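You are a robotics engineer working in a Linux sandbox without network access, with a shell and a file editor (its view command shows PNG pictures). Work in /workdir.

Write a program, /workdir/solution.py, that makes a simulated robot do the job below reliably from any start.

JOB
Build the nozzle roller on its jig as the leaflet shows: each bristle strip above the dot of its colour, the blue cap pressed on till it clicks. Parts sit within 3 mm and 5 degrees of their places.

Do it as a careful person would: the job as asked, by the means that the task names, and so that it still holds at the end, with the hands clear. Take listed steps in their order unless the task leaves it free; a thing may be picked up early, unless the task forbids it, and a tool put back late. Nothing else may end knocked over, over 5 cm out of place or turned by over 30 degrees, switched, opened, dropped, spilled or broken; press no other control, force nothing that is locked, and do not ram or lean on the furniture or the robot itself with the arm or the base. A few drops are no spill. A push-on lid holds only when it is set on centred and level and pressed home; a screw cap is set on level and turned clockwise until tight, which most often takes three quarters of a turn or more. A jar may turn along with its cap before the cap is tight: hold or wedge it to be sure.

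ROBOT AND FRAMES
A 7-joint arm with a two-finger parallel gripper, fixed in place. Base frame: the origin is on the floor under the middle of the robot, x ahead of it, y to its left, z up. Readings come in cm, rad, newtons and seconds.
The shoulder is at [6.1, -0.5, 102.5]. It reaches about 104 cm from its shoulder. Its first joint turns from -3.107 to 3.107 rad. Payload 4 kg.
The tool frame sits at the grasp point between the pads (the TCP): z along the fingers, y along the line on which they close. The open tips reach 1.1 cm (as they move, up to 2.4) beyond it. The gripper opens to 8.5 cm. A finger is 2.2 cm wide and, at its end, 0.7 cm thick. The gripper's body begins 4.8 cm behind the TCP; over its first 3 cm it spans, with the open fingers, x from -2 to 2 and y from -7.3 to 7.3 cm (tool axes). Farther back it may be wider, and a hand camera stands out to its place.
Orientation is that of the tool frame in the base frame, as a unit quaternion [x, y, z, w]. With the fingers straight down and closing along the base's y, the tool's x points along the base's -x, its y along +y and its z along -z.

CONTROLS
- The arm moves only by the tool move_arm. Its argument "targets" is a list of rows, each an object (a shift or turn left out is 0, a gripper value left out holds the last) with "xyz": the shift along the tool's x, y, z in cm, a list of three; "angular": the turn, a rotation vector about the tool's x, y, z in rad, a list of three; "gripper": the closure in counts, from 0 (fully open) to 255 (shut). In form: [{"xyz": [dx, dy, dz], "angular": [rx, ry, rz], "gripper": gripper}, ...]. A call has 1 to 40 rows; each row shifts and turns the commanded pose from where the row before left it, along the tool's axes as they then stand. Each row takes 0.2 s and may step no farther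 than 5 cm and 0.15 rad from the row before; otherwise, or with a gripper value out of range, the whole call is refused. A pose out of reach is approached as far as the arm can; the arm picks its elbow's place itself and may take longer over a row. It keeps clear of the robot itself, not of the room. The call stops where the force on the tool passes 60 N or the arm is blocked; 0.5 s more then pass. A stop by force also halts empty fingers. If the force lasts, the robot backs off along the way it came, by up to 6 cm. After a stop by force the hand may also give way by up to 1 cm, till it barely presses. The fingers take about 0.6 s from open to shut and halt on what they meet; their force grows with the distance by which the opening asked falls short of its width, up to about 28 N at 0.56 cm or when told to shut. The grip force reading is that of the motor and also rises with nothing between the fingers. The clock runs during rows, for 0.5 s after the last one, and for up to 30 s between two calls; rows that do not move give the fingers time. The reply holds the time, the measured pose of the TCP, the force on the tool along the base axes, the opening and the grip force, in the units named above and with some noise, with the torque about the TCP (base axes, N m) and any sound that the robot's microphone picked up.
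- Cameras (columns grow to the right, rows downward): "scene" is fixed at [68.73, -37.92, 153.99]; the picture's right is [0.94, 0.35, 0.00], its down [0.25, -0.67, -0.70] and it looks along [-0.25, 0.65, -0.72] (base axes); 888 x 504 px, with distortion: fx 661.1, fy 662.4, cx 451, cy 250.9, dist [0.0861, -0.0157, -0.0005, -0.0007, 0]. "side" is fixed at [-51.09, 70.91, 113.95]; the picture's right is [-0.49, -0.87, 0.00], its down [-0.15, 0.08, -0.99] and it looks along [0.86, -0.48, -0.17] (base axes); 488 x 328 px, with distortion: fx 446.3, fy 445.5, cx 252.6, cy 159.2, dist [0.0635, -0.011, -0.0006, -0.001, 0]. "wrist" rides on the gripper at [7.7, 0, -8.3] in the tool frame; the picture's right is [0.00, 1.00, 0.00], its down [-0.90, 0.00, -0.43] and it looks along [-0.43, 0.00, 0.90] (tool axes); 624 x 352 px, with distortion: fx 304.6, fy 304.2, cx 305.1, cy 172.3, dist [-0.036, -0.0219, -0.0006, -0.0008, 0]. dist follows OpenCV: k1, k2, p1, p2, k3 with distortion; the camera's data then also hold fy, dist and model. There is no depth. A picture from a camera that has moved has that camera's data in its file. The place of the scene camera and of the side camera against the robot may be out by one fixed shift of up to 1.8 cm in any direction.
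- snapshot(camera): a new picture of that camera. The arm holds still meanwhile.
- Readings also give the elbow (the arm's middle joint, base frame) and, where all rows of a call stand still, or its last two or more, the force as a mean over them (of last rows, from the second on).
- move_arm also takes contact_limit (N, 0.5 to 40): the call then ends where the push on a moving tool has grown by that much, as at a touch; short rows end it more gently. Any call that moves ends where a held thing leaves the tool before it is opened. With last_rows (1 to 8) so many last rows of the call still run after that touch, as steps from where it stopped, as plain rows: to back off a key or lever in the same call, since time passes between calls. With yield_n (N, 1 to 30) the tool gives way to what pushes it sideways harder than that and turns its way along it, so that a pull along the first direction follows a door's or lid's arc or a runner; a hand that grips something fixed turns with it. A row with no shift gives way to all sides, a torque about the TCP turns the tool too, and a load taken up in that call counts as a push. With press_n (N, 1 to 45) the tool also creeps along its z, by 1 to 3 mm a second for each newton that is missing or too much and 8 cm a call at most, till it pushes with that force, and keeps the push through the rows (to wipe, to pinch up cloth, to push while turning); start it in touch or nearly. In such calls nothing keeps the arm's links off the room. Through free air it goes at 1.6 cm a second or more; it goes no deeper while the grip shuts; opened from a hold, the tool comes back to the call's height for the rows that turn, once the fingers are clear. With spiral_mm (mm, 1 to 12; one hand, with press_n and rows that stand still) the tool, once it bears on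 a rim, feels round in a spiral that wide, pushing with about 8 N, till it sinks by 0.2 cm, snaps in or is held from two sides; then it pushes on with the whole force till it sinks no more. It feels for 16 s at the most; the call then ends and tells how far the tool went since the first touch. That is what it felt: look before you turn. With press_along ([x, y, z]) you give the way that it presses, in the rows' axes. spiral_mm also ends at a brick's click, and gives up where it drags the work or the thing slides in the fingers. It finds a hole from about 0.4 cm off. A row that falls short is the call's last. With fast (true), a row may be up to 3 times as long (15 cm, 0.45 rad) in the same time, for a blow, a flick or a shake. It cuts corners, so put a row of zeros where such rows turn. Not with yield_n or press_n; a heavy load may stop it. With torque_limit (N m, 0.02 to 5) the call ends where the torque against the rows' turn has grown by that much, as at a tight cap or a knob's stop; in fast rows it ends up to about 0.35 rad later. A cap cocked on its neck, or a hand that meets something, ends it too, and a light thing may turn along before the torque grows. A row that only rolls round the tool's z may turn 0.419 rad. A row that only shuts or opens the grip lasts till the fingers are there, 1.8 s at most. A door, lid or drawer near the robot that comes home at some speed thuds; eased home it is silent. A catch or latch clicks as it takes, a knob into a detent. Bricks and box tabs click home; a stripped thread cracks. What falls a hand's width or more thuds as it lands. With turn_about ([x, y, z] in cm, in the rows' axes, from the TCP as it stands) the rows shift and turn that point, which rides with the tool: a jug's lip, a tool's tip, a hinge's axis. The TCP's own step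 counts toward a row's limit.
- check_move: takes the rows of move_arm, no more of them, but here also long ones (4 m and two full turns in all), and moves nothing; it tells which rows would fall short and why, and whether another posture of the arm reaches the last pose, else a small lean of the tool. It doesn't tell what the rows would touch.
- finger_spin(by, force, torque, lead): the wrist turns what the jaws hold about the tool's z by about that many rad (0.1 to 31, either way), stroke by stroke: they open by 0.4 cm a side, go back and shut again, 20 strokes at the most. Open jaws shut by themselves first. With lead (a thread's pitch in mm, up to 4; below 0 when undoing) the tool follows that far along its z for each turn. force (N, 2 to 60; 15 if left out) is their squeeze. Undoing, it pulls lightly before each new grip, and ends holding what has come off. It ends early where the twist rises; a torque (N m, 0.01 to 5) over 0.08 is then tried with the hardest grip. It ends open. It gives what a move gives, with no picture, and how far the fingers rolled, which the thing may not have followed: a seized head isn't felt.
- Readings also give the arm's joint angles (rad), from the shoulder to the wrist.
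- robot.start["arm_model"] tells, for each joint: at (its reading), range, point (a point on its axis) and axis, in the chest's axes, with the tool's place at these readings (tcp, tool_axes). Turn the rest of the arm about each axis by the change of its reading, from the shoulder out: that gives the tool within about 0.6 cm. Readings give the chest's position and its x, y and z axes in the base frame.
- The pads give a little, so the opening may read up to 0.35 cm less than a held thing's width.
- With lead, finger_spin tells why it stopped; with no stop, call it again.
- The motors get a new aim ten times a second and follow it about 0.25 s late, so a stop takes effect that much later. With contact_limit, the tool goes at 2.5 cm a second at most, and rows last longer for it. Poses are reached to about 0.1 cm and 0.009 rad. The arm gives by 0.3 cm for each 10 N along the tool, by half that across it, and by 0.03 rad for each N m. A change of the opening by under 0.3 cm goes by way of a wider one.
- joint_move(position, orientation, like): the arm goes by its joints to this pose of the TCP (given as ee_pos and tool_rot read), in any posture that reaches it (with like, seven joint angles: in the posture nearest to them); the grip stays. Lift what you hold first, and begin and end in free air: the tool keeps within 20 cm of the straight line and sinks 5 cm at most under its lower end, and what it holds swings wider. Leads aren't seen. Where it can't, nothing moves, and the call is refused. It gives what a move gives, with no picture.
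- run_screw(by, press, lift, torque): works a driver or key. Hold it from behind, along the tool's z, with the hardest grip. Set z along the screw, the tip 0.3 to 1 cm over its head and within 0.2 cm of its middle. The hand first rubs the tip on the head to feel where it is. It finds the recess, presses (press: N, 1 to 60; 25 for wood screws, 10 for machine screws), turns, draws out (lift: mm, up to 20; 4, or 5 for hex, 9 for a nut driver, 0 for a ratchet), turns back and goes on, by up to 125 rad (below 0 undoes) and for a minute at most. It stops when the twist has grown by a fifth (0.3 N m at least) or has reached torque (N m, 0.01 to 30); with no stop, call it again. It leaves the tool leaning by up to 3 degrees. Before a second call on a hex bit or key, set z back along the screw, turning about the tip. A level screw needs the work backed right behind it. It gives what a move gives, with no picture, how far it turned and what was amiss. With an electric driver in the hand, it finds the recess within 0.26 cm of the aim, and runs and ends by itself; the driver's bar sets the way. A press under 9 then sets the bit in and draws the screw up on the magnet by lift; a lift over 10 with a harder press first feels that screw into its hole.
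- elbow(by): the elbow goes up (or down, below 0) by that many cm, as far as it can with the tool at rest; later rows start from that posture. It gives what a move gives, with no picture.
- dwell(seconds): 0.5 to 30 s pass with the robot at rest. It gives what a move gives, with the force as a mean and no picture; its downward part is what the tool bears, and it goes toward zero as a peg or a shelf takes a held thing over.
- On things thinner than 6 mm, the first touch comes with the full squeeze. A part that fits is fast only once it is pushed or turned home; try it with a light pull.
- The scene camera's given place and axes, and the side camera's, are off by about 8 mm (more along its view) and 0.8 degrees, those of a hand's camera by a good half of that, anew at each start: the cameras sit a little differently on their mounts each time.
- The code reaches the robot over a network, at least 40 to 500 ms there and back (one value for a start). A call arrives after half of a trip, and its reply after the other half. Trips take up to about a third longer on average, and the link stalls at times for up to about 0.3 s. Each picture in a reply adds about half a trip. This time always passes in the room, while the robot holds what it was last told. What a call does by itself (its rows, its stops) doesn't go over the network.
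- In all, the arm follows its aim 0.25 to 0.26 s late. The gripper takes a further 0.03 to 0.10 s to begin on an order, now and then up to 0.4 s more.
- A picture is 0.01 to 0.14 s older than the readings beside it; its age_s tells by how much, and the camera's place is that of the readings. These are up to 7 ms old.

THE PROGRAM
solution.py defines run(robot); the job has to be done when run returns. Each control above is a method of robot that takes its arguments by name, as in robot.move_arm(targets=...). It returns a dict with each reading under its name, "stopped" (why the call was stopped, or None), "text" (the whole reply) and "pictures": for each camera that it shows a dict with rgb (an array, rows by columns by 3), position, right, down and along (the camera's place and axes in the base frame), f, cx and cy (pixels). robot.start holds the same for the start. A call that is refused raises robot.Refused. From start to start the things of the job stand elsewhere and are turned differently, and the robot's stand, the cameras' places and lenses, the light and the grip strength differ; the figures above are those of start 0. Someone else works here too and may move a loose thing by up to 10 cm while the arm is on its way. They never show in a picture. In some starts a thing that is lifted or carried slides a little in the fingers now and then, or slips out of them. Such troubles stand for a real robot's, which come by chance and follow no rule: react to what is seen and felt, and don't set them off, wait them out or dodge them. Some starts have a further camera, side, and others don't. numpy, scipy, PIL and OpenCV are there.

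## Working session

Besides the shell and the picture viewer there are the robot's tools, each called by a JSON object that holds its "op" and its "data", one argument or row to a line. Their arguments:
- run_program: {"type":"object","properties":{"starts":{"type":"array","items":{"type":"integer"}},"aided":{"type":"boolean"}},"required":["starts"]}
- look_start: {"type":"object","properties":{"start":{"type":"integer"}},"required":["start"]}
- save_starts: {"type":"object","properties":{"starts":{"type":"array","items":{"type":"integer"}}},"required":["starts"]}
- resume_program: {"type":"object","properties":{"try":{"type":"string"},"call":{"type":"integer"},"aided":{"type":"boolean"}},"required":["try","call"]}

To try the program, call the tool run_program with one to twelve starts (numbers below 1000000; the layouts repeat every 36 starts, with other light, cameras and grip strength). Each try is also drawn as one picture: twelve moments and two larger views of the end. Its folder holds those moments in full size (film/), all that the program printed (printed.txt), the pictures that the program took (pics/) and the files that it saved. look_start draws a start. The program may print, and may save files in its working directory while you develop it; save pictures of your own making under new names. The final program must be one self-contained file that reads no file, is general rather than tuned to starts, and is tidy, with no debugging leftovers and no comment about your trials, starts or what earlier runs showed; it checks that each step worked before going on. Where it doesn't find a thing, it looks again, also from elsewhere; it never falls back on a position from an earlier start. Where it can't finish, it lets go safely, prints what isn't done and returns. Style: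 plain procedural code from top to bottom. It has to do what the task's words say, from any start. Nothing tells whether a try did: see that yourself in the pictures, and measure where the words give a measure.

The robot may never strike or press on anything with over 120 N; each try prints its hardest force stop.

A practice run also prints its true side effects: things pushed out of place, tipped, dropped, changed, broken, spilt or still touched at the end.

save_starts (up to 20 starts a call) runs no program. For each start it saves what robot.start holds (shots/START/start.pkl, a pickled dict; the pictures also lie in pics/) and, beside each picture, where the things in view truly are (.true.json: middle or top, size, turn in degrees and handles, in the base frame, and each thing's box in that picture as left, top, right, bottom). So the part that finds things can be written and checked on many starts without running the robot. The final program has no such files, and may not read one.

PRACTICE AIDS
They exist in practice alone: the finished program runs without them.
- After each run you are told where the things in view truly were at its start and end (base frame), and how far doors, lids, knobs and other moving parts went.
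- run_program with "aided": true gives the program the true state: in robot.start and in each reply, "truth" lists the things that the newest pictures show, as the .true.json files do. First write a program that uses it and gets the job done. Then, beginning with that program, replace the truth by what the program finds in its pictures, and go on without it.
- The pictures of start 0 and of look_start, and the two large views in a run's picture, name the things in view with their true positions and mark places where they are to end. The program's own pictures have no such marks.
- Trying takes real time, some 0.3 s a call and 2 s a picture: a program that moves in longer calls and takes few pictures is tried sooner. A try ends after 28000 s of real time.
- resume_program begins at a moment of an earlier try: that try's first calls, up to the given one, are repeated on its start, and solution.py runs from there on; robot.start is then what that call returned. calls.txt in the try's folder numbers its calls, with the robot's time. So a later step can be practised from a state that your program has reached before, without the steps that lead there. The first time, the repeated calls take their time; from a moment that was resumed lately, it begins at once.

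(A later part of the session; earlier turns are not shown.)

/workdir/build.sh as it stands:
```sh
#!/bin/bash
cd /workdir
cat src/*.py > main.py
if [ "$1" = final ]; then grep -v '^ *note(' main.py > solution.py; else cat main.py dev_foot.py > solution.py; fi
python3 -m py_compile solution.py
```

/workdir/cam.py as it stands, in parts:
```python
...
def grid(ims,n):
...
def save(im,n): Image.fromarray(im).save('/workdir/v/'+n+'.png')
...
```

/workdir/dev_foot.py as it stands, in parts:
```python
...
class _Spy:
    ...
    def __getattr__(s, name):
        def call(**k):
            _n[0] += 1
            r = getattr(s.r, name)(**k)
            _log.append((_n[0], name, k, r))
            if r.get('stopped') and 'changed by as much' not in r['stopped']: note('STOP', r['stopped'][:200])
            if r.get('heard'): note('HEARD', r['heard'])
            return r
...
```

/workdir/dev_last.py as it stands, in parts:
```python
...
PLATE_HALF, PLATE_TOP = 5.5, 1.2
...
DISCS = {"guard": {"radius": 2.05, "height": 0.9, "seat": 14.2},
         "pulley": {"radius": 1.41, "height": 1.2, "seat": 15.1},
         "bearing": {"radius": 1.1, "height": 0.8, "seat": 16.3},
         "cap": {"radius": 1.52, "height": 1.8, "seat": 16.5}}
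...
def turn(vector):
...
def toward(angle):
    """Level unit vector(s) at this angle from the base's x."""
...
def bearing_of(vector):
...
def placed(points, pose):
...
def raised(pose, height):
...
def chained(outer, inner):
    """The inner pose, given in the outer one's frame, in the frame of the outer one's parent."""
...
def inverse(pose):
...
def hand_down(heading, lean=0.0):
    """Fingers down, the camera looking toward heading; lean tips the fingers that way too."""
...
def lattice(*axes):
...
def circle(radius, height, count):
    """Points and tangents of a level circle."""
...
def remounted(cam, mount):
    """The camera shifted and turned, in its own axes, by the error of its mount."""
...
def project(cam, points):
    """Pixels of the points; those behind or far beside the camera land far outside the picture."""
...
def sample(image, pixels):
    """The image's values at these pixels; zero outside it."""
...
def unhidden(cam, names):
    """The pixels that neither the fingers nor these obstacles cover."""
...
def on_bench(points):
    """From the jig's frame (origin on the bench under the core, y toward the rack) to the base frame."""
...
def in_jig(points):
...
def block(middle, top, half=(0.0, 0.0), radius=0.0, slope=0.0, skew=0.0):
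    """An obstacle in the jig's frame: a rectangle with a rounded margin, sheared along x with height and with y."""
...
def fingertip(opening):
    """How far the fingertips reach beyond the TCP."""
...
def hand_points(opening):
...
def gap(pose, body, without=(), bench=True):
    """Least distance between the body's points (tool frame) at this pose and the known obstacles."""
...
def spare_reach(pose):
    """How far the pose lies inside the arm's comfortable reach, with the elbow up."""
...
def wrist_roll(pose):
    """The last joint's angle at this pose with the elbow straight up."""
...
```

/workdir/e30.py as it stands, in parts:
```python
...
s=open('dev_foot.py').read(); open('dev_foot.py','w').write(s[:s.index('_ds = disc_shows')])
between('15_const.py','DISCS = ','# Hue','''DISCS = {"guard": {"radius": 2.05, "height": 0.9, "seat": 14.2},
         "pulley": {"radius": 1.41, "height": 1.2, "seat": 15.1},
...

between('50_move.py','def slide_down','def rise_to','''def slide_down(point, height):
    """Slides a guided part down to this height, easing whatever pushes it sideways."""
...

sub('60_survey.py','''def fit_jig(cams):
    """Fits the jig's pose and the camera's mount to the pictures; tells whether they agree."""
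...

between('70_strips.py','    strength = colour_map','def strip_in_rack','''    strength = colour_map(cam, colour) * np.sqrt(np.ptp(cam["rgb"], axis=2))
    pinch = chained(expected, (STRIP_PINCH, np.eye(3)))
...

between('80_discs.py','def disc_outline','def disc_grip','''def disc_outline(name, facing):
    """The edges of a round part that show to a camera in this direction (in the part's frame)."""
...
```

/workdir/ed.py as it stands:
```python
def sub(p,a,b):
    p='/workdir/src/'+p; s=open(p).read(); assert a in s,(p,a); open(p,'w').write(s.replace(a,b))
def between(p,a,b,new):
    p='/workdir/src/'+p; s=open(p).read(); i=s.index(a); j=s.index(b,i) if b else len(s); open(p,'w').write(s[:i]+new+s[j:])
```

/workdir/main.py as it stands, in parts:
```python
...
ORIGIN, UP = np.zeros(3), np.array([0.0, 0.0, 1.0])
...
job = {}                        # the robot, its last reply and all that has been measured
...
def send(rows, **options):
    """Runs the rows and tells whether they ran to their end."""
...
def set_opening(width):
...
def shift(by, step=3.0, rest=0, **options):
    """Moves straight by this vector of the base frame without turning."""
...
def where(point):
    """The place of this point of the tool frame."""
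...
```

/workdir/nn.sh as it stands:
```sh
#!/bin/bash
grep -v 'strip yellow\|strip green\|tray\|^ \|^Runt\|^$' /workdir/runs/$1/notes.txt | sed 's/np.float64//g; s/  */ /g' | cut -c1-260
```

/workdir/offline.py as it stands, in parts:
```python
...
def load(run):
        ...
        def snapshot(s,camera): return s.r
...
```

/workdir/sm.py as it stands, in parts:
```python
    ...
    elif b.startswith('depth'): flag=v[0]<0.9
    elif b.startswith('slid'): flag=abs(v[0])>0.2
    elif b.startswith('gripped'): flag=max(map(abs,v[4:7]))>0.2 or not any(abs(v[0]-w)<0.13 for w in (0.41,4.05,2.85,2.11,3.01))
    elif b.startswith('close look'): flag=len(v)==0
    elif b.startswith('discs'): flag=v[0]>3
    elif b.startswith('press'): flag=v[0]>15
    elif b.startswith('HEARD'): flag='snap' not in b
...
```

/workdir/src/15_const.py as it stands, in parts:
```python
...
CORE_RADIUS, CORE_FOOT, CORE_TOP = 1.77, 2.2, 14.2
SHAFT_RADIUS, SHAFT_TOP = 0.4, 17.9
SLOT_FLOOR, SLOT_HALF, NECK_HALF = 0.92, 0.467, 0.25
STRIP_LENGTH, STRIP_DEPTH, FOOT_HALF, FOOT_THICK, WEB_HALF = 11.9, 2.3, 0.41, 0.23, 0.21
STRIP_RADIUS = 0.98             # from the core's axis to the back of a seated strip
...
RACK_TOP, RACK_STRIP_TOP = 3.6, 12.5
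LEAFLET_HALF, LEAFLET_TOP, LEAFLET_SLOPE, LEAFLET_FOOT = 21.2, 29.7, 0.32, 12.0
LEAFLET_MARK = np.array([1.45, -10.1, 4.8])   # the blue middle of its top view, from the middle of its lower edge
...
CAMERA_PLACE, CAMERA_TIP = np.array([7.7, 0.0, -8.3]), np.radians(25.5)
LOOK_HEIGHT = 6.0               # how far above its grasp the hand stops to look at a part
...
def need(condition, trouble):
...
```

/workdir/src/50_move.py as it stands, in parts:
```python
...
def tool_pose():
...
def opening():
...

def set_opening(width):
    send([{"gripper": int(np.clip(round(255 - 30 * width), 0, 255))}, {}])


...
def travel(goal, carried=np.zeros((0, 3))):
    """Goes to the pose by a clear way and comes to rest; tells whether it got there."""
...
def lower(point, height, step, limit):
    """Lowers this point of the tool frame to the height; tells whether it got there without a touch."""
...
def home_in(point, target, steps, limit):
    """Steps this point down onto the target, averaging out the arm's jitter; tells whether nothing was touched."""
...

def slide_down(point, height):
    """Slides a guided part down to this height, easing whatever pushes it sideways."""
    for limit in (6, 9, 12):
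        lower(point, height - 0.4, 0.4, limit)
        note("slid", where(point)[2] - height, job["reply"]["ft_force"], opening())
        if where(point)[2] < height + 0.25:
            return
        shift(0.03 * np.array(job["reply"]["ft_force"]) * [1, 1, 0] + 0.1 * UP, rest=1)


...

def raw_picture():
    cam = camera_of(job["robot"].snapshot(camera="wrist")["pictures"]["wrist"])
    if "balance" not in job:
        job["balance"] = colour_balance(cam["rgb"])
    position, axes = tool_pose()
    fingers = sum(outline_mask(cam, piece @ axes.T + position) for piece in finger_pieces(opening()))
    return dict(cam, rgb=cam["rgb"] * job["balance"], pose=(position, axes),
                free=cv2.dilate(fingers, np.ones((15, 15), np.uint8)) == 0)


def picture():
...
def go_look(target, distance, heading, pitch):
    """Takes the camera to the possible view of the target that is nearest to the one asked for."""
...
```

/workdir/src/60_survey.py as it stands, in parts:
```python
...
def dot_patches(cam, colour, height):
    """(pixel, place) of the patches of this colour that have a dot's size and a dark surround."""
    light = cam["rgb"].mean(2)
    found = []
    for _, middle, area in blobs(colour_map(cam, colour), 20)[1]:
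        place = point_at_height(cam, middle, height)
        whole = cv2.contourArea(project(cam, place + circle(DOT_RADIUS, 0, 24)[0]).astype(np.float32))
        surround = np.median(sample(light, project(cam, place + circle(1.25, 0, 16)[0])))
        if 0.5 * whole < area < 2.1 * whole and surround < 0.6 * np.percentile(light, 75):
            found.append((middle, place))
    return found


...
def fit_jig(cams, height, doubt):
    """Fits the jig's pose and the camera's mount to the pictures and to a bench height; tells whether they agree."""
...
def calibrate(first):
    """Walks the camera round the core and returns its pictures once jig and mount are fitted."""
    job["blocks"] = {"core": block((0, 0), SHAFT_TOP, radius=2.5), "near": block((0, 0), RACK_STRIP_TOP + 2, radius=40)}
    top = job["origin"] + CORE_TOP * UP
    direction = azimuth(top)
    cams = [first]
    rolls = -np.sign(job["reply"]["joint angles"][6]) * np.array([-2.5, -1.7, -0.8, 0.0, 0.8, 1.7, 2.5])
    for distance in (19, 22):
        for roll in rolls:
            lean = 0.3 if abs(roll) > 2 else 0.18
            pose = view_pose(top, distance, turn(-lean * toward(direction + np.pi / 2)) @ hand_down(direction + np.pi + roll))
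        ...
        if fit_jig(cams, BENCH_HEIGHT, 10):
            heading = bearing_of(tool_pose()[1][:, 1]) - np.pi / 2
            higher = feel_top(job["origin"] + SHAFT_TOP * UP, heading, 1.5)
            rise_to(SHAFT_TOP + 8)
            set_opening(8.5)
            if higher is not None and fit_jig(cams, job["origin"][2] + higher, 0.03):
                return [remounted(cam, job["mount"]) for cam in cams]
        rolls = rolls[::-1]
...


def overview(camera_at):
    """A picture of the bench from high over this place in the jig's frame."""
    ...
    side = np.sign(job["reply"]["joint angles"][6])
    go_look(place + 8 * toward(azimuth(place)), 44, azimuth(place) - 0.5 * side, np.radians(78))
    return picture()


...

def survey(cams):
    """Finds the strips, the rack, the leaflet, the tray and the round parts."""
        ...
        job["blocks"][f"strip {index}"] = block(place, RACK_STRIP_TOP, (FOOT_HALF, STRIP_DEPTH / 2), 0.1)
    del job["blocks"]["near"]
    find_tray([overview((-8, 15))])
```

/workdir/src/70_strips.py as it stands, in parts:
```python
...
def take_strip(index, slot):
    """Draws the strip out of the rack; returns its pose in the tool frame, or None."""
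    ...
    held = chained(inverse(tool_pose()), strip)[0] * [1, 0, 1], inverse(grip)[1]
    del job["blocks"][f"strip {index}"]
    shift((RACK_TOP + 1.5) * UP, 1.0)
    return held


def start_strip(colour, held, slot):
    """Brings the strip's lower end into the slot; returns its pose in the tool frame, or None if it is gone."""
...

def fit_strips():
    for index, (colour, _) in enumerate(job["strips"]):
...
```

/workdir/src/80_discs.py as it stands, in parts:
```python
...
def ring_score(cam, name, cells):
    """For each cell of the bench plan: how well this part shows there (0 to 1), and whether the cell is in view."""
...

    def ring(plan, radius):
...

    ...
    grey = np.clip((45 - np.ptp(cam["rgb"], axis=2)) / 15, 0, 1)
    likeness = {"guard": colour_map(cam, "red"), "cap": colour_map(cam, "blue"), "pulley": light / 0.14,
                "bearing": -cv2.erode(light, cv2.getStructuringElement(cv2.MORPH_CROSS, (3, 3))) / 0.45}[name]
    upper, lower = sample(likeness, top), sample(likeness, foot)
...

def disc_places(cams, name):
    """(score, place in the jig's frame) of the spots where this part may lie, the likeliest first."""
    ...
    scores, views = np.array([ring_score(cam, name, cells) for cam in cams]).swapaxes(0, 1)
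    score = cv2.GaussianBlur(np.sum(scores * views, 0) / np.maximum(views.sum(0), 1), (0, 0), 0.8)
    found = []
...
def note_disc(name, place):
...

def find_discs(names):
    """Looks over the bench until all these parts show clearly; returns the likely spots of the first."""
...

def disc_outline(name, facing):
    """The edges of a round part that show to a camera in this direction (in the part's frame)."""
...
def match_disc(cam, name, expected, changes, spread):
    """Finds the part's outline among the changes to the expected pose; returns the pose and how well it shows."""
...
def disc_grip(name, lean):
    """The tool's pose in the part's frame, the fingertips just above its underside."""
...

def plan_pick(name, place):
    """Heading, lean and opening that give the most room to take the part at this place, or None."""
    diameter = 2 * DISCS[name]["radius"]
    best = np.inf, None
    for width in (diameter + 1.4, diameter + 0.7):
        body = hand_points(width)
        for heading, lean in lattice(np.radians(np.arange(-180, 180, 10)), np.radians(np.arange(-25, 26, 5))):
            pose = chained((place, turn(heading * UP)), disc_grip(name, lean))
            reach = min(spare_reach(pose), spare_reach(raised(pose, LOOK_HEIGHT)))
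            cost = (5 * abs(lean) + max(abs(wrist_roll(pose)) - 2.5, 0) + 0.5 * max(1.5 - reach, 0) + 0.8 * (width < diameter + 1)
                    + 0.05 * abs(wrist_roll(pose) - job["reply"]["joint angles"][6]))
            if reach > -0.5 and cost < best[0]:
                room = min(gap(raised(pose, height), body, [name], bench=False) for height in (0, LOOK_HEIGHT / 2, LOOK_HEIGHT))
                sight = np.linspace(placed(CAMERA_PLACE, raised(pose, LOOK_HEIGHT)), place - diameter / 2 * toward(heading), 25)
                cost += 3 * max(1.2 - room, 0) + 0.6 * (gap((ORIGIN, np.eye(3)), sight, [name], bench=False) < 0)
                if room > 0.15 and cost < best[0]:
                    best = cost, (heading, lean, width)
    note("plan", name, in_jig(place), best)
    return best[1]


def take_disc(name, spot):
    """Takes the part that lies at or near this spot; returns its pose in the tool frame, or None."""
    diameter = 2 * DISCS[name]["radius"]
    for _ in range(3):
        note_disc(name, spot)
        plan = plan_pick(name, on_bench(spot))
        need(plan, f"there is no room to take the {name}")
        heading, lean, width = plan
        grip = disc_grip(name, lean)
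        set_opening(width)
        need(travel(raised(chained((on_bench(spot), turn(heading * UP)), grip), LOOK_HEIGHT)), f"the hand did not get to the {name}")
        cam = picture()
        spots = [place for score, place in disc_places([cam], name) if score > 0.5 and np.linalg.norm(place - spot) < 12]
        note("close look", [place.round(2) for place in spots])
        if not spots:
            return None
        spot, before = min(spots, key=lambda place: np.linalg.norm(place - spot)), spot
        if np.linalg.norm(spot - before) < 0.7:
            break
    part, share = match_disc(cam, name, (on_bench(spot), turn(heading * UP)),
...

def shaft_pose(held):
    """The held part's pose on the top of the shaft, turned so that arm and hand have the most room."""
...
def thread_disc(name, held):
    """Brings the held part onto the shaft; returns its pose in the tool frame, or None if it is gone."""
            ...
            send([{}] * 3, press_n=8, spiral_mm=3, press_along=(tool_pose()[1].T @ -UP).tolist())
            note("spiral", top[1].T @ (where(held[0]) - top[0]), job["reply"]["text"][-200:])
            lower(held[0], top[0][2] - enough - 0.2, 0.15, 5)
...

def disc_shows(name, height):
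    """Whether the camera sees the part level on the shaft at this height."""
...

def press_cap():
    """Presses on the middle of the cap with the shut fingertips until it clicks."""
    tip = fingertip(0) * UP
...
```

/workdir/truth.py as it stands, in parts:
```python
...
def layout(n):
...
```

{"op": "resume_program", "data": {
  "try": "015_start15",
  "call": 206,
  "aided": true
}}

```text
start 15: the program ran to its end; ended at 413 s after 17 calls; force stops 0; side effects: none; picture: runs/016_start15/film.png
truly, at the start (base frame, cm): yellow bristle strip middle [41.4, 37.8, 78.5], turned -45.0 degrees; green bristle strip middle [48.4, 44.9, 78.5], turned -45.0 degrees; yellow bristle strip middle [52.0, 48.4, 78.5], turned -45.0 degrees; green bristle strip middle [44.9, 41.4, 78.5], turned -45.0 degrees; red thread guard middle [48.1, 28.3, 72.4], turned -82.0 degrees; white toothed pulley middle [71.2, 39.0, 72.6], turned 135.0 degrees; sealed bearing middle [56.9, 13.5, 72.4], turned 57.0 degrees; blue bearing cap middle [73.1, 30.7, 72.9], turned 180.0 degrees; red belt middle [19.0, 56.5, 74.1], turned -45.0 degrees
truly, at the end (base frame, cm): yellow bristle strip middle [57.9, 38.2, 80.2], turned 135.0 degrees; green bristle strip middle [52.6, 23.8, 72.3], turned -73.0 degrees; yellow bristle strip middle [60.8, 35.3, 80.2], turned -46.0 degrees; green bristle strip middle [60.8, 38.3, 80.2], turned 45.0 degrees; red thread guard middle [47.5, 28.7, 72.4], turned -81.0 degrees; white toothed pulley middle [71.2, 39.0, 72.6], turned 135.0 degrees; sealed bearing middle [56.9, 13.5, 72.4], turned 57.0 degrees; blue bearing cap middle [73.1, 30.7, 72.9], turned 180.0 degrees; leaflet middle [73.6, 51.4, 86.8], turned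 -45.0 degrees; red scrap tray middle [33.8, 52.2, 73.2], turned -45.0 degrees; electric cross screwdriver middle [38.1, 72.1, 87.9], turned -45.0 degrees; electric cross screwdriver shaft middle [38.1, 72.0, 77.5], turned to 0.0 degrees (shut 0.0, open 360.0)
truly, parts that move: way bar (green end pushed in: it drives in; red: o slides from -5 (shut) to 5 (open) mm: -5 at the start, -5 to -5 on the way, -5 at the end; electric cross screwdriver shaft turns from 0 (shut) to 360 (open) degrees: 0 at the start, 0 to 0 on the way, 0 at the end
grip [59.64 36.76 91.  ] [-0.8, -2.3, 0.5] 0.81 None [[73.1, 30.7, 72.9]]
pull [59.63 36.76 91.  ] [0.1, -1.2, -0.3] 0.81 None [[73.1, 30.7, 72.9]]
15 [59.45 36.7  92.44] [-3.4, -0.7, 14.3] 0.0 None [[73.1, 30.7, 72.9]]
25 [59.44 36.69 92.44] [-6.4, -2.5, 23.8] 0.0 None [[73.1, 30.7, 72.9]]
40 [59.44 36.68 92.43] [-11.5, -6.3, 40.6] 0.0 None [[73.1, 30.7, 72.9]]
end [59.58 36.63 92.33] [0.3, 0.6, 0.6] 4.97 None [[73.1, 30.7, 72.9]]
```

```bash
cd /workdir && cat main.py > solution.py && cat >> solution.py <<'EOF'

def note(*a): pass
def run(robot):
    job.update(robot=robot, reply=robot.start, heard="")
    def show(w):
        r=job['reply']; c=[(t['centre'][2],t['tilt']) for t in robot.snapshot(camera='wrist')['truth'] if 'cap' in t['name']]
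        print(w,np.round(r['ee_pos'],2),r['ft_force'],r['grip_width'],r.get('heard'),c)
    p=where(ORIGIN); show('start')
    shift(-1.5*UP,0.5,contact_limit=4); show('touch')
    for f in (15,25,40):
        send([{}]*8,press_n=f); show(f)
    for k in range(2): shift(p+UP-where(ORIGIN),1.0,rest=2)
    set_opening(5); show('up')
    shift(p*[1,1,0]+91.2*UP-where(ORIGIN),1.0,rest=2); send([{"gripper":255},{},{}]); show('grip')
    shift(0.6*UP,0.1,contact_limit=6); show('pull')
    set_opening(5); shift(3*UP); show('end')
EOF
```

```text
(no output)
```

{"op": "resume_program", "data": {
  "try": "015_start11",
  "call": 202,
  "aided": true
}}

```text
start 11: the program ran to its end; ended at 421 s after 21 calls; force stops 0; side effects: none; picture: runs/017_start11/film.png
truly, at the start (base frame, cm): yellow bristle strip middle [41.4, 16.6, 78.5], turned -45.0 degrees; green bristle strip middle [48.4, 23.7, 78.5], turned -45.0 degrees; yellow bristle strip middle [52.0, 27.2, 78.5], turned -45.0 degrees; green bristle strip middle [44.9, 20.2, 78.5], turned -45.0 degrees; red thread guard middle [50.6, 1.4, 72.4], turned -146.0 degrees; white toothed pulley middle [62.8, 24.0, 72.6], turned 111.0 degrees; sealed bearing middle [70.9, 9.2, 72.4], turned 91.0 degrees; blue bearing cap middle [53.4, 36.1, 72.9], turned 69.0 degrees; electric cross screwdriver middle [38.1, 50.9, 87.9], turned -45.0 degrees; way bar (green end pushed in: it drives in; red: o middle [38.4, 51.2, 82.8], slid to -0.5 (shut -0.5, open 0.5); red scrap tray middle [33.8, 31.0, 73.2], turned -45.0 degrees; electric cross screwdriver shaft middle [38.1, 50.8, 77.5], turned to 0.0 degrees (shut 0.0, open 360.0); cross head screw middle [21.0, 48.7, 78.1], turned -45.0 degrees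; red belt middle [19.0, 35.3, 74.1], turned -45.0 degrees; cross head screw middle [23.4, 53.1, 78.1], turned -45.0 degrees; grey sole plate middle [14.0, 54.6, 78.6], turned -45.0 degrees
truly, at the end (base frame, cm): yellow bristle strip middle [57.9, 17.1, 80.1], turned 135.0 degrees; green bristle strip middle [52.2, 5.7, 72.9], turned 148.0 degrees; yellow bristle strip middle [60.9, 14.0, 80.1], turned -45.0 degrees; green bristle strip middle [60.9, 17.1, 80.2], turned 46.0 degrees; red thread guard middle [50.6, 1.4, 72.4], turned -146.0 degrees; white toothed pulley middle [62.8, 24.0, 72.6], turned 111.0 degrees; sealed bearing middle [70.9, 9.2, 72.4], turned 91.0 degrees; blue bearing cap middle [53.4, 36.1, 72.9], turned 69.0 degrees; leaflet middle [74.2, 30.8, 86.8], turned -45.0 degrees; red scrap tray middle [33.8, 31.0, 73.2], turned -45.0 degrees
truly, parts that move: way bar (green end pushed in: it drives in; red: o slides from -5 (shut) to 5 (open) mm: -5 at the start, -5 to -5 on the way, -5 at the end; electric cross screwdriver shaft turns from 0 (shut) to 360 (open) degrees: 0 at the start, 0 to 0 on the way, 0 at the end
start [62.62 12.19 95.94] [0.9, 0.3, 0.3] 0.0 None [(72.9, 0)]
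touch [62.56 12.14 94.5 ] [-0.3, 0.3, 0.2] 0.0 None [(72.9, 0)]
15 [62.69 12.18 89.7 ] [1.2, -0.2, -0.2] 0.0 None [(72.9, 0)]
25 [62.77 12.   85.01] [-1.6, -2.6, 1.8] 0.0 None [(72.9, 0)]
40 [63.26 11.94 84.32] [-9.5, -6.4, 39.6] 0.0 None [(72.9, 0)]
up [62.68 12.22 96.97] [-0.3, -0.2, 0.5] 4.92 None [(72.9, 0)]
grip [62.58 12.2  91.22] [-0.5, 0.2, 0.1] 0.0 None [(72.9, 0)]
pull [62.59 12.19 91.76] [0.4, -0.2, -0.6] 0.0 None [(72.9, 0)]
end [62.55 12.19 94.75] [0.2, 0.4, -1.1] 5.05 None [(72.9, 0)]
```

```bash
cd /workdir && ./nn.sh 015_start28 | grep 'plan bear\|close look\|discs' | tail -12 | cut -c1-200; cat > u24.py <<'EOF'
from offline import *
import cam as C, cv2, truth
log,job,cams=load('015_start28')
o,R,parts,L=truth.layout(28)
ims=[]
ns=[n for n in cams if 118<=n<=133 or n in (214,218,221)]
for n in ns:
    c=M.remounted(cams[n],job['mount']); P=parts['bearing']
    u,v=np.round(M.project(c,P)).astype(int); h=30
    if not(0<u<624 and 0<v<352): continue
    im=cv2.copyMakeBorder(np.clip(c['rgb'],0,255).astype(np.uint8),99,99,99,99,0)[v+99-h:v+99+h,u+99-h:u+99+h]
    im=cv2.resize(im,(200,200),interpolation=cv2.INTER_CUBIC); cv2.putText(im,str(n),(3,15),0,0.5,(0,255,255)); ims.append(im)
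C.save(C.grid(ims,5),'a')
EOF
rm -f v/a.png; python3 u24.py
```

```text
[181 452s] close look [array([9.14, 8.88, 0. ])]
[197 476s] plan bearing [-24.801 27.87 0. ] ((0.9077911333470873), ((1.7453292519943295), (-0.17453292519943295), 3.6))
[200 484s] close look []
[214 525s] discs 7 {'bearing': [(0.62, [-2.0, 8.9]), (0.47, [-29.6, 5.1])], 'cap': [(1.0, [-3.3, -18.8])]}
[214 525s] plan bearing [-2.033 8.892 0. ] ((3.535253278468775), ((-0.6981317007977318), (0.0), 3.6))
[218 550s] close look []
[218 550s] plan bearing [-29.633 5.058 0. ] ((0.9062452125047009), ((-0.6981317007977318), (-0.17453292519943295), 3.6))
[221 556s] close look []
[237 604s] discs 8 {'bearing': [(0.86, [-24.9, 27.9]), (0.62, [-24.9, 25.6])], 'cap': [(1.0, [-3.3, -18.7])]}
[237 604s] plan bearing [-24.852 27.908 0. ] ((0.8761979129907265), ((0.3490658503988659), (-0.17453292519943295), 3.6))
[240 613s] close look []
[240 613s] plan bearing [-24.877 25.633 0. ] ((0.9553646260649775), ((-1.7453292519943295), (0.17453292519943295), 3.6))
```

View /workdir/v/a.png

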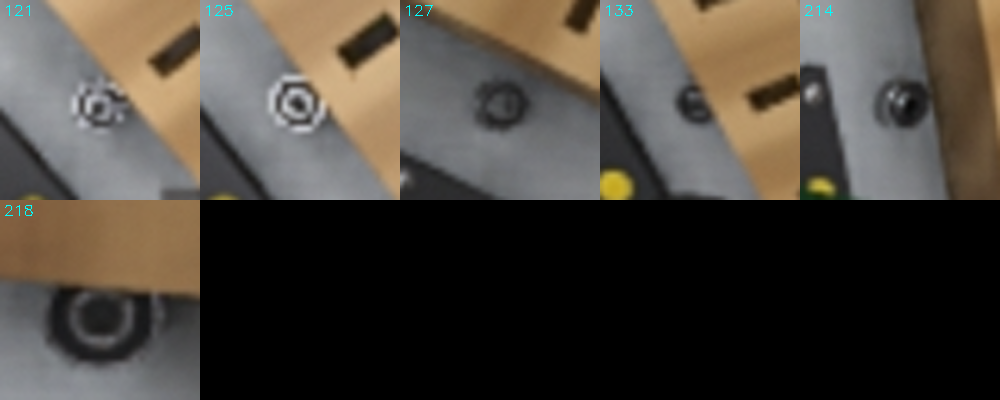

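```bash
cd /workdir && ./nn.sh 015_start28 | grep -A5 'plan guard' | head -5 | cut -c1-200; cat > u25.py <<'EOF'
from offline import *
import cam as C, cv2, truth
log,job,cams=load('015_start28')
ims=[]
for n in (121,127):
    c=M.remounted(cams[n],job['mount'])
    im=np.clip(c['rgb'],0,255).astype(np.uint8).copy()
    for p in ([-24.8,27.4,.8],[-24.9,25.8,.8],[-29.6,5.1,.8]):
        cv2.circle(im,tuple(np.round(M.project(c,M.on_bench(p))).astype(int).tolist()),12,(0,255,255),1)
    ims.append(im)
C.save(C.grid(ims,2),'a')
EOF
rm -f v/a.png; python3 u25.py
```

```text
[133 306s] plan guard [-11.131 -16.675 0. ] ((0.00484661282477441), ((-0.6981317007977318), (0.0), 5.5))
[136 323s] close look [array([-11.11, -16.75, 0. ])]
[136 323s] disc fit guard 0.884 0.893 [-0.027 -0.021 0.001] [0. 0. 0.]
[140 330s] gripped 0.01 [0.5, 0.3, 0.9] [-0.036 0.008 -0.016]
[158 394s] discs 8 {'guard': [(1.0, [-7.5, -10.7])], 'pulley': [(1.0, [9.2, 8.8])], 'bearing': [(0.74, [-24.8, 27.9]), (0.68, [-24.8, 25.8])], 'cap': [(0.99, [-3.3, -18.7])]}
```

View /workdir/v/a.png

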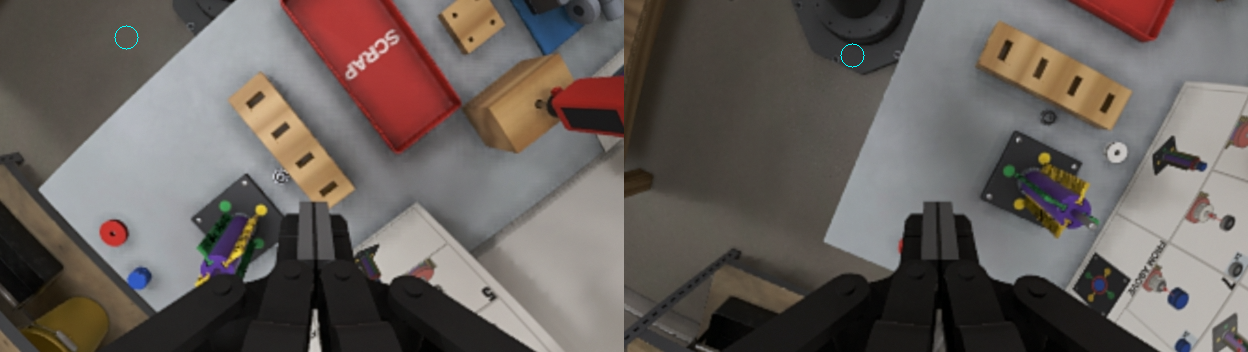

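```bash
cd /workdir && cat > u26.py <<'EOF'
from offline import *
import truth,glob,re,sys
M.note=lambda *a:None
for d in sorted(sum((glob.glob(f'runs/{p}*') for p in sys.argv[1:]),[])):
    run=d[5:]; st=int(run.split('start')[1]); N=open(d+'/notes.txt').read()
    m=re.search(r'\[(\d+) \d+s\] discs (\d)',N)
    if not m: continue
    log,job,cams=load(run); M.note=lambda *a:None
    ns=[n for n in cams if n<=int(m[1])][-int(m[2]):]
    o,R,parts,L=truth.layout(st); p=M.in_jig(parts['bearing'])
    cs=[M.remounted(cams[n],job['mount']) for n in ns]
    steps=np.arange(-34,34,M.PLAN_STEP); cells=M.lattice(steps,steps,[0]).reshape(len(steps),-1,3)
    near=np.linalg.norm(cells[...,:2]-p[:2],axis=2)<0.4
    per=[]
    for c in cs:
        s,v=M.ring_score(c,'bearing',cells); per.append(round(float(s[near].max()),2) if v[near].mean()>0.5 else '-')
    f=M.disc_places(cs[:3],'bearing')
    print(run,per,[(round(float(s),2),'T' if np.linalg.norm((q-p)[:2])<0.7 else q[:2].round().tolist()) for s,q in f[:3]])
EOF
python3 u26.py 012 015
python3 - <<'EOF'
from ed import *
sub('80_discs.py','''"bearing": -cv2.erode(light, cv2.getStructuringElement(cv2.MORPH_CROSS, (3, 3))) / 0.45}[name]''','''"bearing": (0.6 * cv2.dilate(light, cross) - 1.6 * cv2.erode(light, cross)) / 0.6}[name]''')
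sub('80_discs.py','''    likeness = {"guard"''','''    cross = cv2.getStructuringElement(cv2.MORPH_CROSS, (3, 3))
    likeness = {"guard"''')
sub('80_discs.py','np.maximum(views.sum(0), 1), (0, 0), 0.8)','np.maximum(views.sum(0), min(len(cams), 1.7)), (0, 0), 0.8)')
EOF
./build.sh; echo; python3 u26.py 012 015
```

```text
012_start0 [1.0, 1.0, 1.0] [(1.0, 'T'), (0.77, [-29.0, -32.0]), (0.42, [-24.0, 16.0])]
012_start30 ['-', 0.87, '-'] [(0.79, 'T'), (0.64, [-29.0, -32.0]), (0.37, [-29.0, -20.0])]
015_start1 [1.0, '-'] [(0.99, 'T'), (0.73, [-30.0, -30.0]), (0.33, [-32.0, -32.0])]
015_start11 [1.0, '-'] [(0.99, 'T'), (0.62, [-28.0, -32.0]), (0.34, [-19.0, -22.0])]
015_start15 [0.89, 1.0] [(0.89, 'T'), (0.5, [-30.0, -33.0]), (0.39, [1.0, -22.0])]
015_start24 ['-', '-', 0.6, 0.94] [(0.52, [-32.0, -32.0]), (0.52, 'T'), (0.49, [2.0, -22.0])]
015_start28 ['-', 0.05, '-', '-', 1.0, '-', '-', '-'] [(0.44, [9.0, -29.0]), (0.36, [26.0, 26.0]), (0.35, [26.0, 27.0])]

012_start0 [1.0, 1.0, 1.0] [(1.0, 'T'), (0.46, [-29.0, -32.0]), (0.41, [-29.0, -20.0])]
012_start30 ['-', 0.92, '-'] [(0.5, 'T'), (0.36, [-29.0, -32.0]), (0.35, [-29.0, -20.0])]
015_start1 [1.0, '-'] [(0.58, 'T'), (0.41, [-31.0, -30.0]), (0.21, [-5.0, -5.0])]
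015_start11 [1.0, '-'] [(0.56, 'T'), (0.34, [-28.0, -32.0]), (0.3, [-29.0, -20.0])]
015_start15 [0.85, 1.0] [(0.87, 'T'), (0.26, [-30.0, -32.0]), (0.2, [1.0, -22.0])]
015_start24 ['-', '-', 0.59, 0.89] [(0.35, [-29.0, -27.0]), (0.34, [-30.0, -18.0]), (0.3, 'T')]
015_start28 ['-', 0.08, '-', '-', 1.0, '-', '-', '-'] [(0.3, [-22.0, -29.0]), (0.25, [5.0, -5.0]), (0.24, [-24.0, -32.0])]
```

```bash
cd /workdir && python3 - <<'EOF'
from ed import *
between('80_discs.py','    if name in ("pulley", "bearing"):','def disc_places','''    if name in ("pulley", "bearing"):
        contrast *= ring(sample(grey, top), 0.7 * radius) * ring(sample(grey, foot), radius + 0.45)
    clear = unhidden(cam, [other for other in job["blocks"] if other not in (*DISCS, "wall", "beyond")])
    visible = ring(sample(clear, top), 0.7 * radius) * ring(sample(clear, foot), radius + 0.45) > 0.5
    score = np.sort(np.where(visible, contrast, 1), 0)[1:6].mean(0)
    if name == "pulley":
        score *= np.clip((inner.mean(0) - upper) / 1.8, 0, 1)
    return score, visible.mean(0) > 0.6


''')
EOF
./build.sh; python3 u26.py 012 015
```

```text
012_start0 [1.0, 1.0, 1.0] [(1.0, 'T'), (0.57, [-29.0, -33.0]), (0.46, [-14.0, -33.0])]
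012_start30 ['-', 0.92, '-'] [(0.58, [-14.0, -34.0]), (0.52, [-29.0, -33.0]), (0.5, 'T')]
015_start1 [1.0, '-'] [(0.58, 'T'), (0.41, [-31.0, -30.0]), (0.38, [-31.0, -18.0])]
015_start11 [1.0, '-'] [(0.57, [-28.0, -33.0]), (0.56, 'T'), (0.55, [-14.0, -33.0])]
015_start15 [0.85, 1.0] [(0.87, 'T'), (0.52, [-31.0, -33.0]), (0.32, [-24.0, 15.0])]
015_start24 ['-', '-', 1.0, 0.96] [(0.58, 'T'), (0.46, [-25.0, 19.0]), (0.45, [-9.0, -33.0])]
015_start28 ['-', 0.7, '-', 0.95, 1.0, '-', '-', '-'] [(0.34, [-14.0, -33.0]), (0.34, 'T'), (0.3, [-22.0, -29.0])]
```

```bash
cd /workdir && python3 - <<'EOF'
from ed import *
sub('60_survey.py','def survey(cams):','''def over_bench(cams, cells):
    """Which of these cells (jig frame) lie within the box round the plain surface that the jig stands on."""
    steps = np.arange(-40, 40, 0.5)
    plan = lattice(steps, steps, [0])
    beside = np.abs(np.abs(plan).max(1) - PLATE_HALF - 3) < 2
    shades = np.log(np.array([sample(cam["rgb"] * cam["free"][..., None], project(cam, on_bench(plan))) for cam in cams]) + 1)
    known = shades[beside & (shades.min(2) > 0)]
    if len(known) < 50:
        return np.ones(cells.shape[:-1], bool)
    off = shades - np.median(known, 0)
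    plain = np.any((np.abs(off.mean(2) - 0.15) < 0.45) & (np.ptp(off, axis=2) < 0.09), 0)
    labels = ndimage.label(ndimage.binary_opening(plain.reshape(len(steps), -1), np.ones((3, 3))))[0].ravel()
    bench = plan[beside | np.isin(labels, np.setdiff1d(labels[beside], [0])), :2]
    note("bench", bench.min(0), bench.max(0))
    return np.all((cells[..., :2] > bench.min(0)) & (cells[..., :2] < bench.max(0)), -1)


def survey(cams):''')
sub('80_discs.py','''    found = []
    while score.max() > 0.2''','''    if len(cams) > 1:
        score *= 0.4 + 0.6 * over_bench(cams, cells)
    found = []
    while score.max() > 0.2''')
EOF
./build.sh; sed -i 's/^    f=M.disc_places/    M.note=lambda *a:print(*a,end=" ")\n&/' u26.py; python3 u26.py 012 015
```

```text
bench [-24. -40.] [39.5 39.5] 012_start0 [1.0, 1.0, 1.0] [(1.0, 'T'), (0.46, [-14.0, -33.0]), (0.36, [-16.0, -33.0])]
bench [-23.5 -40. ] [39.5 23. ] 012_start30 ['-', 0.92, '-'] [(0.58, [-14.0, -34.0]), (0.5, 'T'), (0.49, [-16.0, -34.0])]
bench [-24.  -25.5] [39.5 39.5] 015_start1 [1.0, '-'] [(0.58, 'T')]
bench [-24.  -31.5] [39.5 39.5] 015_start11 [1.0, '-'] [(0.56, 'T'), (0.4, [-9.0, -22.0]), (0.34, [4.0, -22.0])]
bench [-24. -22.] [39.5 39.5] 015_start15 [0.85, 1.0] [(0.87, 'T'), (0.21, [-31.0, -33.0]), (0.2, [1.0, -22.0])]
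bench [-23.5 -22. ] [25.5 39.5] 015_start24 ['-', '-', 1.0, 0.96] [(0.58, 'T'), (0.33, [2.0, -22.0]), (0.27, [-9.0, -22.0])]
bench [-24. -22.] [25.5 39.5] 015_start28 ['-', 0.7, '-', 0.95, 1.0, '-', '-', '-'] [(0.34, 'T')]
```

```bash
cd /workdir && python3 - <<'EOF'
from ed import *
between('60_survey.py','def over_bench','def survey','''def over_bench(cams, cells):
    """Which of these cells (jig frame) lie inside the bench's front edge and its near end."""
    across, along = np.arange(-40, 11, 0.5), np.arange(-40, 30, 0.5)
    plan = lattice(across, along, [0])
    beside = np.abs(np.abs(plan).max(1) - PLATE_HALF - 3) < 2
    shades = np.log1p([sample(cam["rgb"] * cam["free"][..., None], project(cam, on_bench(plan))) for cam in cams])
    known = shades[beside & (shades.min(2) > 0)]
    if len(known) < 50:
        return np.ones(cells.shape[:-1], bool)
    off = shades - np.median(known, 0)
    plain = np.any((np.abs(off.mean(2) - 0.15) < 0.45) & (np.ptp(off, axis=2) < 0.09), 0)
    labels = ndimage.label(ndimage.binary_opening(plain.reshape(len(across), -1), np.ones((3, 3))))[0].ravel()
    corner = plan[beside | np.isin(labels, np.setdiff1d(labels[beside], [0])), :2].min(0)
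    note("bench", corner)
    return np.all(cells[..., :2] > corner + 0.5, -1)


''')
EOF
./build.sh; python3 u26.py 012 015
```

```text
bench [-24. -22.] 012_start0 [1.0, 1.0, 1.0] [(1.0, 'T'), (0.23, [-29.0, -33.0])]
bench [-23.5 -22. ] 012_start30 ['-', 0.92, '-'] [(0.5, 'T'), (0.24, [13.0, 8.0]), (0.23, [-14.0, -34.0])]
bench [-24. -22.] 015_start1 [1.0, '-'] [(0.58, 'T')]
bench [-24. -23.] 015_start11 [1.0, '-'] [(0.56, 'T'), (0.4, [-9.0, -22.0]), (0.34, [4.0, -22.0])]
bench [-24. -22.] 015_start15 [0.85, 1.0] [(0.87, 'T'), (0.21, [-31.0, -33.0])]
bench [-23.5 -22. ] 015_start24 ['-', '-', 1.0, 0.96] [(0.58, 'T')]
bench [-24. -22.] 015_start28 ['-', 0.7, '-', 0.95, 1.0, '-', '-', '-'] [(0.34, 'T')]
```

```bash
cd /workdir && cat > e31.py <<'EOF'
from ed import *
sub('15_const.py','SHAFT_RADIUS, SHAFT_TOP = 0.4, 17.9','SHAFT_RADIUS, SHAFT_TOP = 0.4, 18.0')
between('50_move.py','def slide_down','def raw_picture','''def slide_down(point, height, step):
    """Slides a guided part down to this height, easing whatever pushes it sideways."""
    for limit in (6, 9, 12):
        lower(point, height - 0.4, step, limit)
        note("slid", where(point)[2] - height, job["reply"]["ft_force"], opening())
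        if where(point)[2] < height + 0.3 or opening() < 0.2:
            return
        shift(0.03 * np.array(job["reply"]["ft_force"]) * [1, 1, 0] + 0.1 * UP, rest=1)


def rise_to(height):
    """Goes straight up until the TCP is this high over the bench."""
    for _ in range(3):
        short = job["origin"][2] + height - where(ORIGIN)[2]
        if short > 0.3:
            shift(short * UP, 1.5, rest=2)


def heading_now():
    return bearing_of(tool_pose()[1][:, 1]) - np.pi / 2


def feel_top(place, heading, width=0.0):
    """Lowers the fingertips, this far apart, onto the place; returns how far above it they touch (-1 for no touch)."""
    tip = fingertip(width) * UP
    rise_to(in_jig(place)[2] + tip[2] + 2)
    set_opening(width)
    need(travel((place + tip + 2 * UP, hand_down(heading))), "the hand did not get to the jig")
    if lower(tip, place[2] + 0.6, 0.3, 5) and home_in(tip, place + 0.4 * UP, 1, 4) and lower(tip, place[2] - 0.6, 0.1, 3):
        return -1.0
    note("felt", where(tip) - place, job["reply"]["ft_force"])
    return where(tip)[2] - place[2]


''')
sub('60_survey.py','''            heading = bearing_of(tool_pose()[1][:, 1]) - np.pi / 2
            higher = feel_top(job["origin"] + SHAFT_TOP * UP, heading, 1.5)
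            rise_to(SHAFT_TOP + 8)
            set_opening(8.5)
            if higher is not None and fit_jig(''','''            higher = feel_top(job["origin"] + SHAFT_TOP * UP, heading_now())
            rise_to(SHAFT_TOP + 8)
            if higher > -1 and fit_jig(''')
sub('60_survey.py','''    go_look(place + 8''','''    set_opening(8.5)
    go_look(place + 8''')
sub('60_survey.py','''    del job["blocks"]["near"]
''','''    job["blocks"]["beyond"] = block((0, NEXT_STATION + 30), LEAFLET_TOP, (60, 30))
    del job["blocks"]["near"]
''')
sub('15_const.py','LEAFLET_HALF, LEAFLET_TOP','NEXT_STATION = 36.0             # the hand keeps off the bench beyond this, on the rack\'s side\nLEAFLET_HALF, LEAFLET_TOP')
sub('50_move.py','''def set_opening(width):
    send(''','''def set_opening(width):
    if abs(opening() - width) > 0.05 or width == 0:
        send(''')
sub('50_move.py','''    if abs(opening() - width) > 0.05 or width == 0:
        send(''','''    send(''')
between('70_strips.py','def fit_strips',None,'''def fit_strip(index, colour):
    """Brings this strip into a slot over a dot of its colour; tells whether it is felt to be seated."""
    direction = job["dots"][colour] + np.pi * (index % 2)
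    slot = job["origin"] + STRIP_RADIUS * toward(direction) + CORE_TOP * UP, turn(direction * UP)
    held = take_strip(index, slot)
    if held is None:
        return False
    held = start_strip(colour, held, slot)
    if held:
        slide_down(held[0], job["origin"][2] + CORE_FOOT, 0.4)
    set_opening(2.4)
    top = placed(np.array([STRIP_DEPTH - 0.1, 0, CORE_FOOT + STRIP_LENGTH - CORE_TOP]), slot)
    proud = feel_top(top, direction)
    need(proud < 0.25, f"a {colour} strip is stuck above its seat")
    if proud < -0.25:
        note("! strip lost")
        return False
    middle = in_jig(placed(np.array([STRIP_DEPTH / 2, 0, 0]), slot))
    job["blocks"][f"strip {index}"] = block(middle, CORE_TOP, radius=STRIP_DEPTH / 2)
    return True


def fit_strips():
    for index, (colour, _) in enumerate(job["strips"]):
        done = any(fit_strip(index, colour) for _ in range(4))
        if not done: [overview(at) for at in ((-8, -10), (-8, 14), (4, 5))]
        need(done, f"a {colour} strip could not be fitted")
''')
sub('70_strips.py','''    del job["blocks"][f"strip {index}"]
''','''    job["blocks"].pop(f"strip {index}", None)
''')

between('80_discs.py','def find_discs','def disc_outline','''def find_discs(names, misses):
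    """Looks over the bench until all these parts show clearly; spots where a close look failed count for less."""
    cams = []
    for camera_at in ((-8, -14), (-8, 14), (5, -8), (4, 16), (-20, 0), (8, -22), (-16, -24), (-16, 24)):
        cams.append(overview(camera_at))
        if len(cams) > 1:
            best = {name: max([(score * 0.7 ** sum(np.linalg.norm(spot - miss) < 1.5 for miss in misses), spot)
                               for score, spot in disc_places(cams, name)], key=lambda found: found[0], default=(0, None))
                    for name in names}
            if min(score for score, _ in best.values()) > 0.9 - 0.07 * len(cams):
                break
    note("discs", len(cams), {name: (round(float(s), 2), p is not None and p.round(1).tolist()) for name, (s, p) in best.items()})
    for name, (score, spot) in best.items():
        job["blocks"].pop(name, None)
        if score > 0.25:
            note_disc(name, spot)


''')
between('80_discs.py','def plan_pick','def shaft_pose','''def plan_pick(name, place):
    """Heading, lean and opening that give the most room to take the part at this place, or None."""
    diameter = 2 * DISCS[name]["radius"]
    best = np.inf, None
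    for width in (diameter + 1.4, diameter + 0.7):
        body = hand_points(width)
        for heading, lean in lattice(np.radians(np.arange(-180, 180, 10)), np.radians(np.arange(-25, 26, 5))):
            pose = chained((place, turn(heading * UP)), disc_grip(name, lean))
            reach = min(spare_reach(pose), spare_reach(raised(pose, LOOK_HEIGHT)))
            cost = (5 * abs(lean) + max(abs(wrist_roll(pose)) - 2.5, 0) + 0.5 * max(1.5 - reach, 0) + 0.8 * (width < diameter + 1)
                    + 0.05 * abs(wrist_roll(pose) - job["reply"]["joint angles"][6]))
            if reach > -0.5 and cost < best[0]:
                room = min(gap(raised(pose, height), body, [name], bench=False) for height in (0, LOOK_HEIGHT / 2, LOOK_HEIGHT))
                cost += 3 * max(1.2 - room, 0) + 0.6 * (not in_sight(name, place, raised(pose, LOOK_HEIGHT)))
                if room > 0.15 and cost < best[0]:
                    best = cost, (heading, lean, width)
    note("plan", name, in_jig(place), best)
    return best[1]


def in_sight(name, place, pose):
    """Whether the camera, with the tool at this pose, sees the whole of the part at this place."""
    eye = placed(CAMERA_PLACE, pose)
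    rim = place + circle(DISCS[name]["radius"], 0.3, 8)[0]
    return gap((ORIGIN, np.eye(3)), np.linspace(eye, rim, 40).reshape(-1, 3), [name], bench=False) > 0


def close_look(name, spot, grasp, heading):
    """The pose of the part at or near this spot, seen from above its grasp; None if it does not show."""
    body = hand_points(opening())
    views = [raised((grasp[0] + ahead * toward(heading), grasp[1]), LOOK_HEIGHT + higher)
             for ahead, higher in ((0, 0), (2.5, 0), (5, 0), (5, 4))]
    clear = [view for view in views if in_sight(name, on_bench(spot), view) and gap(view, body) > 1 and spare_reach(view) > -0.4]
    if not travel((clear + views)[0]):
        return None
    cam = picture()
    spots = [spot] + [place for score, place in disc_places([cam], name) if score > 0.5 and np.linalg.norm(place - spot) < 12]
    changes = lattice(*[np.arange(-0.8, 0.81, 0.04)] * 2, [0], [0], [0], [0])
    part, quality = max((match_disc(cam, name, (on_bench(place), turn(heading * UP)), changes, [0.2, 0.2, 0.01, 0.001, 0.001, 0.001])
                         for place in spots), key=lambda found: found[1])
    return part if quality > 0.35 else None


def take_disc(name, spot):
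    """Takes the part that lies at or near this spot; returns its pose in the tool frame, or None."""
    diameter = 2 * DISCS[name]["radius"]
    for _ in range(3):
        plan = plan_pick(name, on_bench(spot))
        if plan is None:
            return None
        heading, lean, width = plan
        grip = disc_grip(name, lean)
        set_opening(width)
        part = close_look(name, spot, chained((on_bench(spot), turn(heading * UP)), grip), heading)
        if part is None:
            return None
        spot, before = in_jig(part[0]), spot
        note_disc(name, spot)
        if np.linalg.norm(spot - before) < 0.7:
            break
    goal = chained(part, grip)[0]
    shift(goal + LOOK_HEIGHT * UP - where(ORIGIN), 1.5)
    shift(goal + (DISCS[name]["height"] + 1.0) * UP - where(ORIGIN), 1.5, rest=1)
    if not home_in(ORIGIN, goal, 2, 4):
        shift(0.12 * UP, rest=1)
    if where(ORIGIN)[2] < goal[2] + 0.3:
        send([{"gripper": 255}, {}, {}])
    note("gripped", opening(), job["reply"]["ft_force"], where(ORIGIN) - goal)
    if not diameter - 0.4 < opening() < diameter + 0.2:
        set_opening(width)
        shift(LOOK_HEIGHT * UP, 1.5)
        return None
    held = chained(inverse(tool_pose()), part)[0] * [1, 0, 1], inverse(grip)[1]
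    shift(2 * UP, 1.0)
    return held


''')
between('80_discs.py','def disc_shows',None,'''def seat_disc(name, held):
    """Lets the held part down the shaft; tells whether its top is then felt where it belongs."""
    radius, height, seat = (DISCS[name][key] for key in ("radius", "height", "seat"))
    job["heard"] = ""
    held = thread_disc(name, held)
    if held:
        slide_down(held[0], job["origin"][2] + seat, 0.15)
    set_opening(2 * radius + 1.6)
    rise_to(SHAFT_TOP + 4.5)
    top = job["origin"] + (seat + height) * UP
    proud = feel_top(top, heading_now(), 0.0 if name == "cap" else 2 * SHAFT_RADIUS + 0.5)
    if proud < -0.2:
        note("! disc lost", name)
        rise_to(SHAFT_TOP + 4.5)
        return False
    if name == "cap":
        press_cap(top)
    else:
        need(proud < 0.25, f"the {name} is stuck above its seat")
    rise_to(SHAFT_TOP + 4.5)
    job["blocks"][f"fitted {name}"] = block((0, 0), seat + height, radius=radius)
    return True


def press_cap(top):
    """Presses on the cap with the shut fingertips, harder each time, until it has clicked and lies home."""
    for force in (15, 25, 40):
        send([{}] * 8, press_n=force)
        proud = where(fingertip(0) * UP)[2] - top[2]
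        clicked = "snap" in job["heard"] or "click" in job["heard"]
        note("press", force, proud, job["reply"]["ft_force"])
        if clicked and proud < 0.07:
            return
    need(clicked and proud < 0.25, "the cap did not click home")


def fit_discs():
    names = list(DISCS)
    for index, name in enumerate(names):
        misses, done = [], False
        for _ in range(8):
            if name not in job["blocks"]:
                find_discs(names[index:], misses)
            if name in job["blocks"]:
                spot = job["blocks"][name]["middle"]
                held = take_disc(name, spot)
                del job["blocks"][name]
                misses += [] if held else [spot]
                done = bool(held) and seat_disc(name, held)
            if done:
                break
        need(done, f"the {name} could not be fitted")
''')
sub('90_run.py','    press_cap()\n','')
EOF
python3 e31.py && ./build.sh && sed -i "s/b.startswith('press'): flag=v\[0\]>15/b.startswith('press'): flag=v[0]>15; felt.append(round(v[1],2))/; s/elif b.startswith('close look'): flag=len(v)==0/elif b.startswith('plan'): flag='None' in b/; s/flag=abs(v\[0\])>0.2$/flag=abs(v[0])>0.3/" sm.py && sed -i 's/note("spiral", top\[1\].T @ (where(held\[0\]) - top\[0\]), job\["reply"\]\["text"\]\[-200:\])/note("spiral", top[1].T @ (where(held[0]) - top[0]))/' src/80_discs.py && sed -i "s/if r.get('stopped') and 'changed by as much' not in r\['stopped'\]: note('STOP', r\['stopped'\]\[:200\])/if r.get('stopped') and 'changed by as much' not in r['stopped'] and 'it sank' not in r['stopped']: note('STOP', r['stopped'].split(';')[0][:120], in_jig(np.array(r['ee_pos'])).round(1))/" dev_foot.py && ./build.sh
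```

```text
(no output)
```

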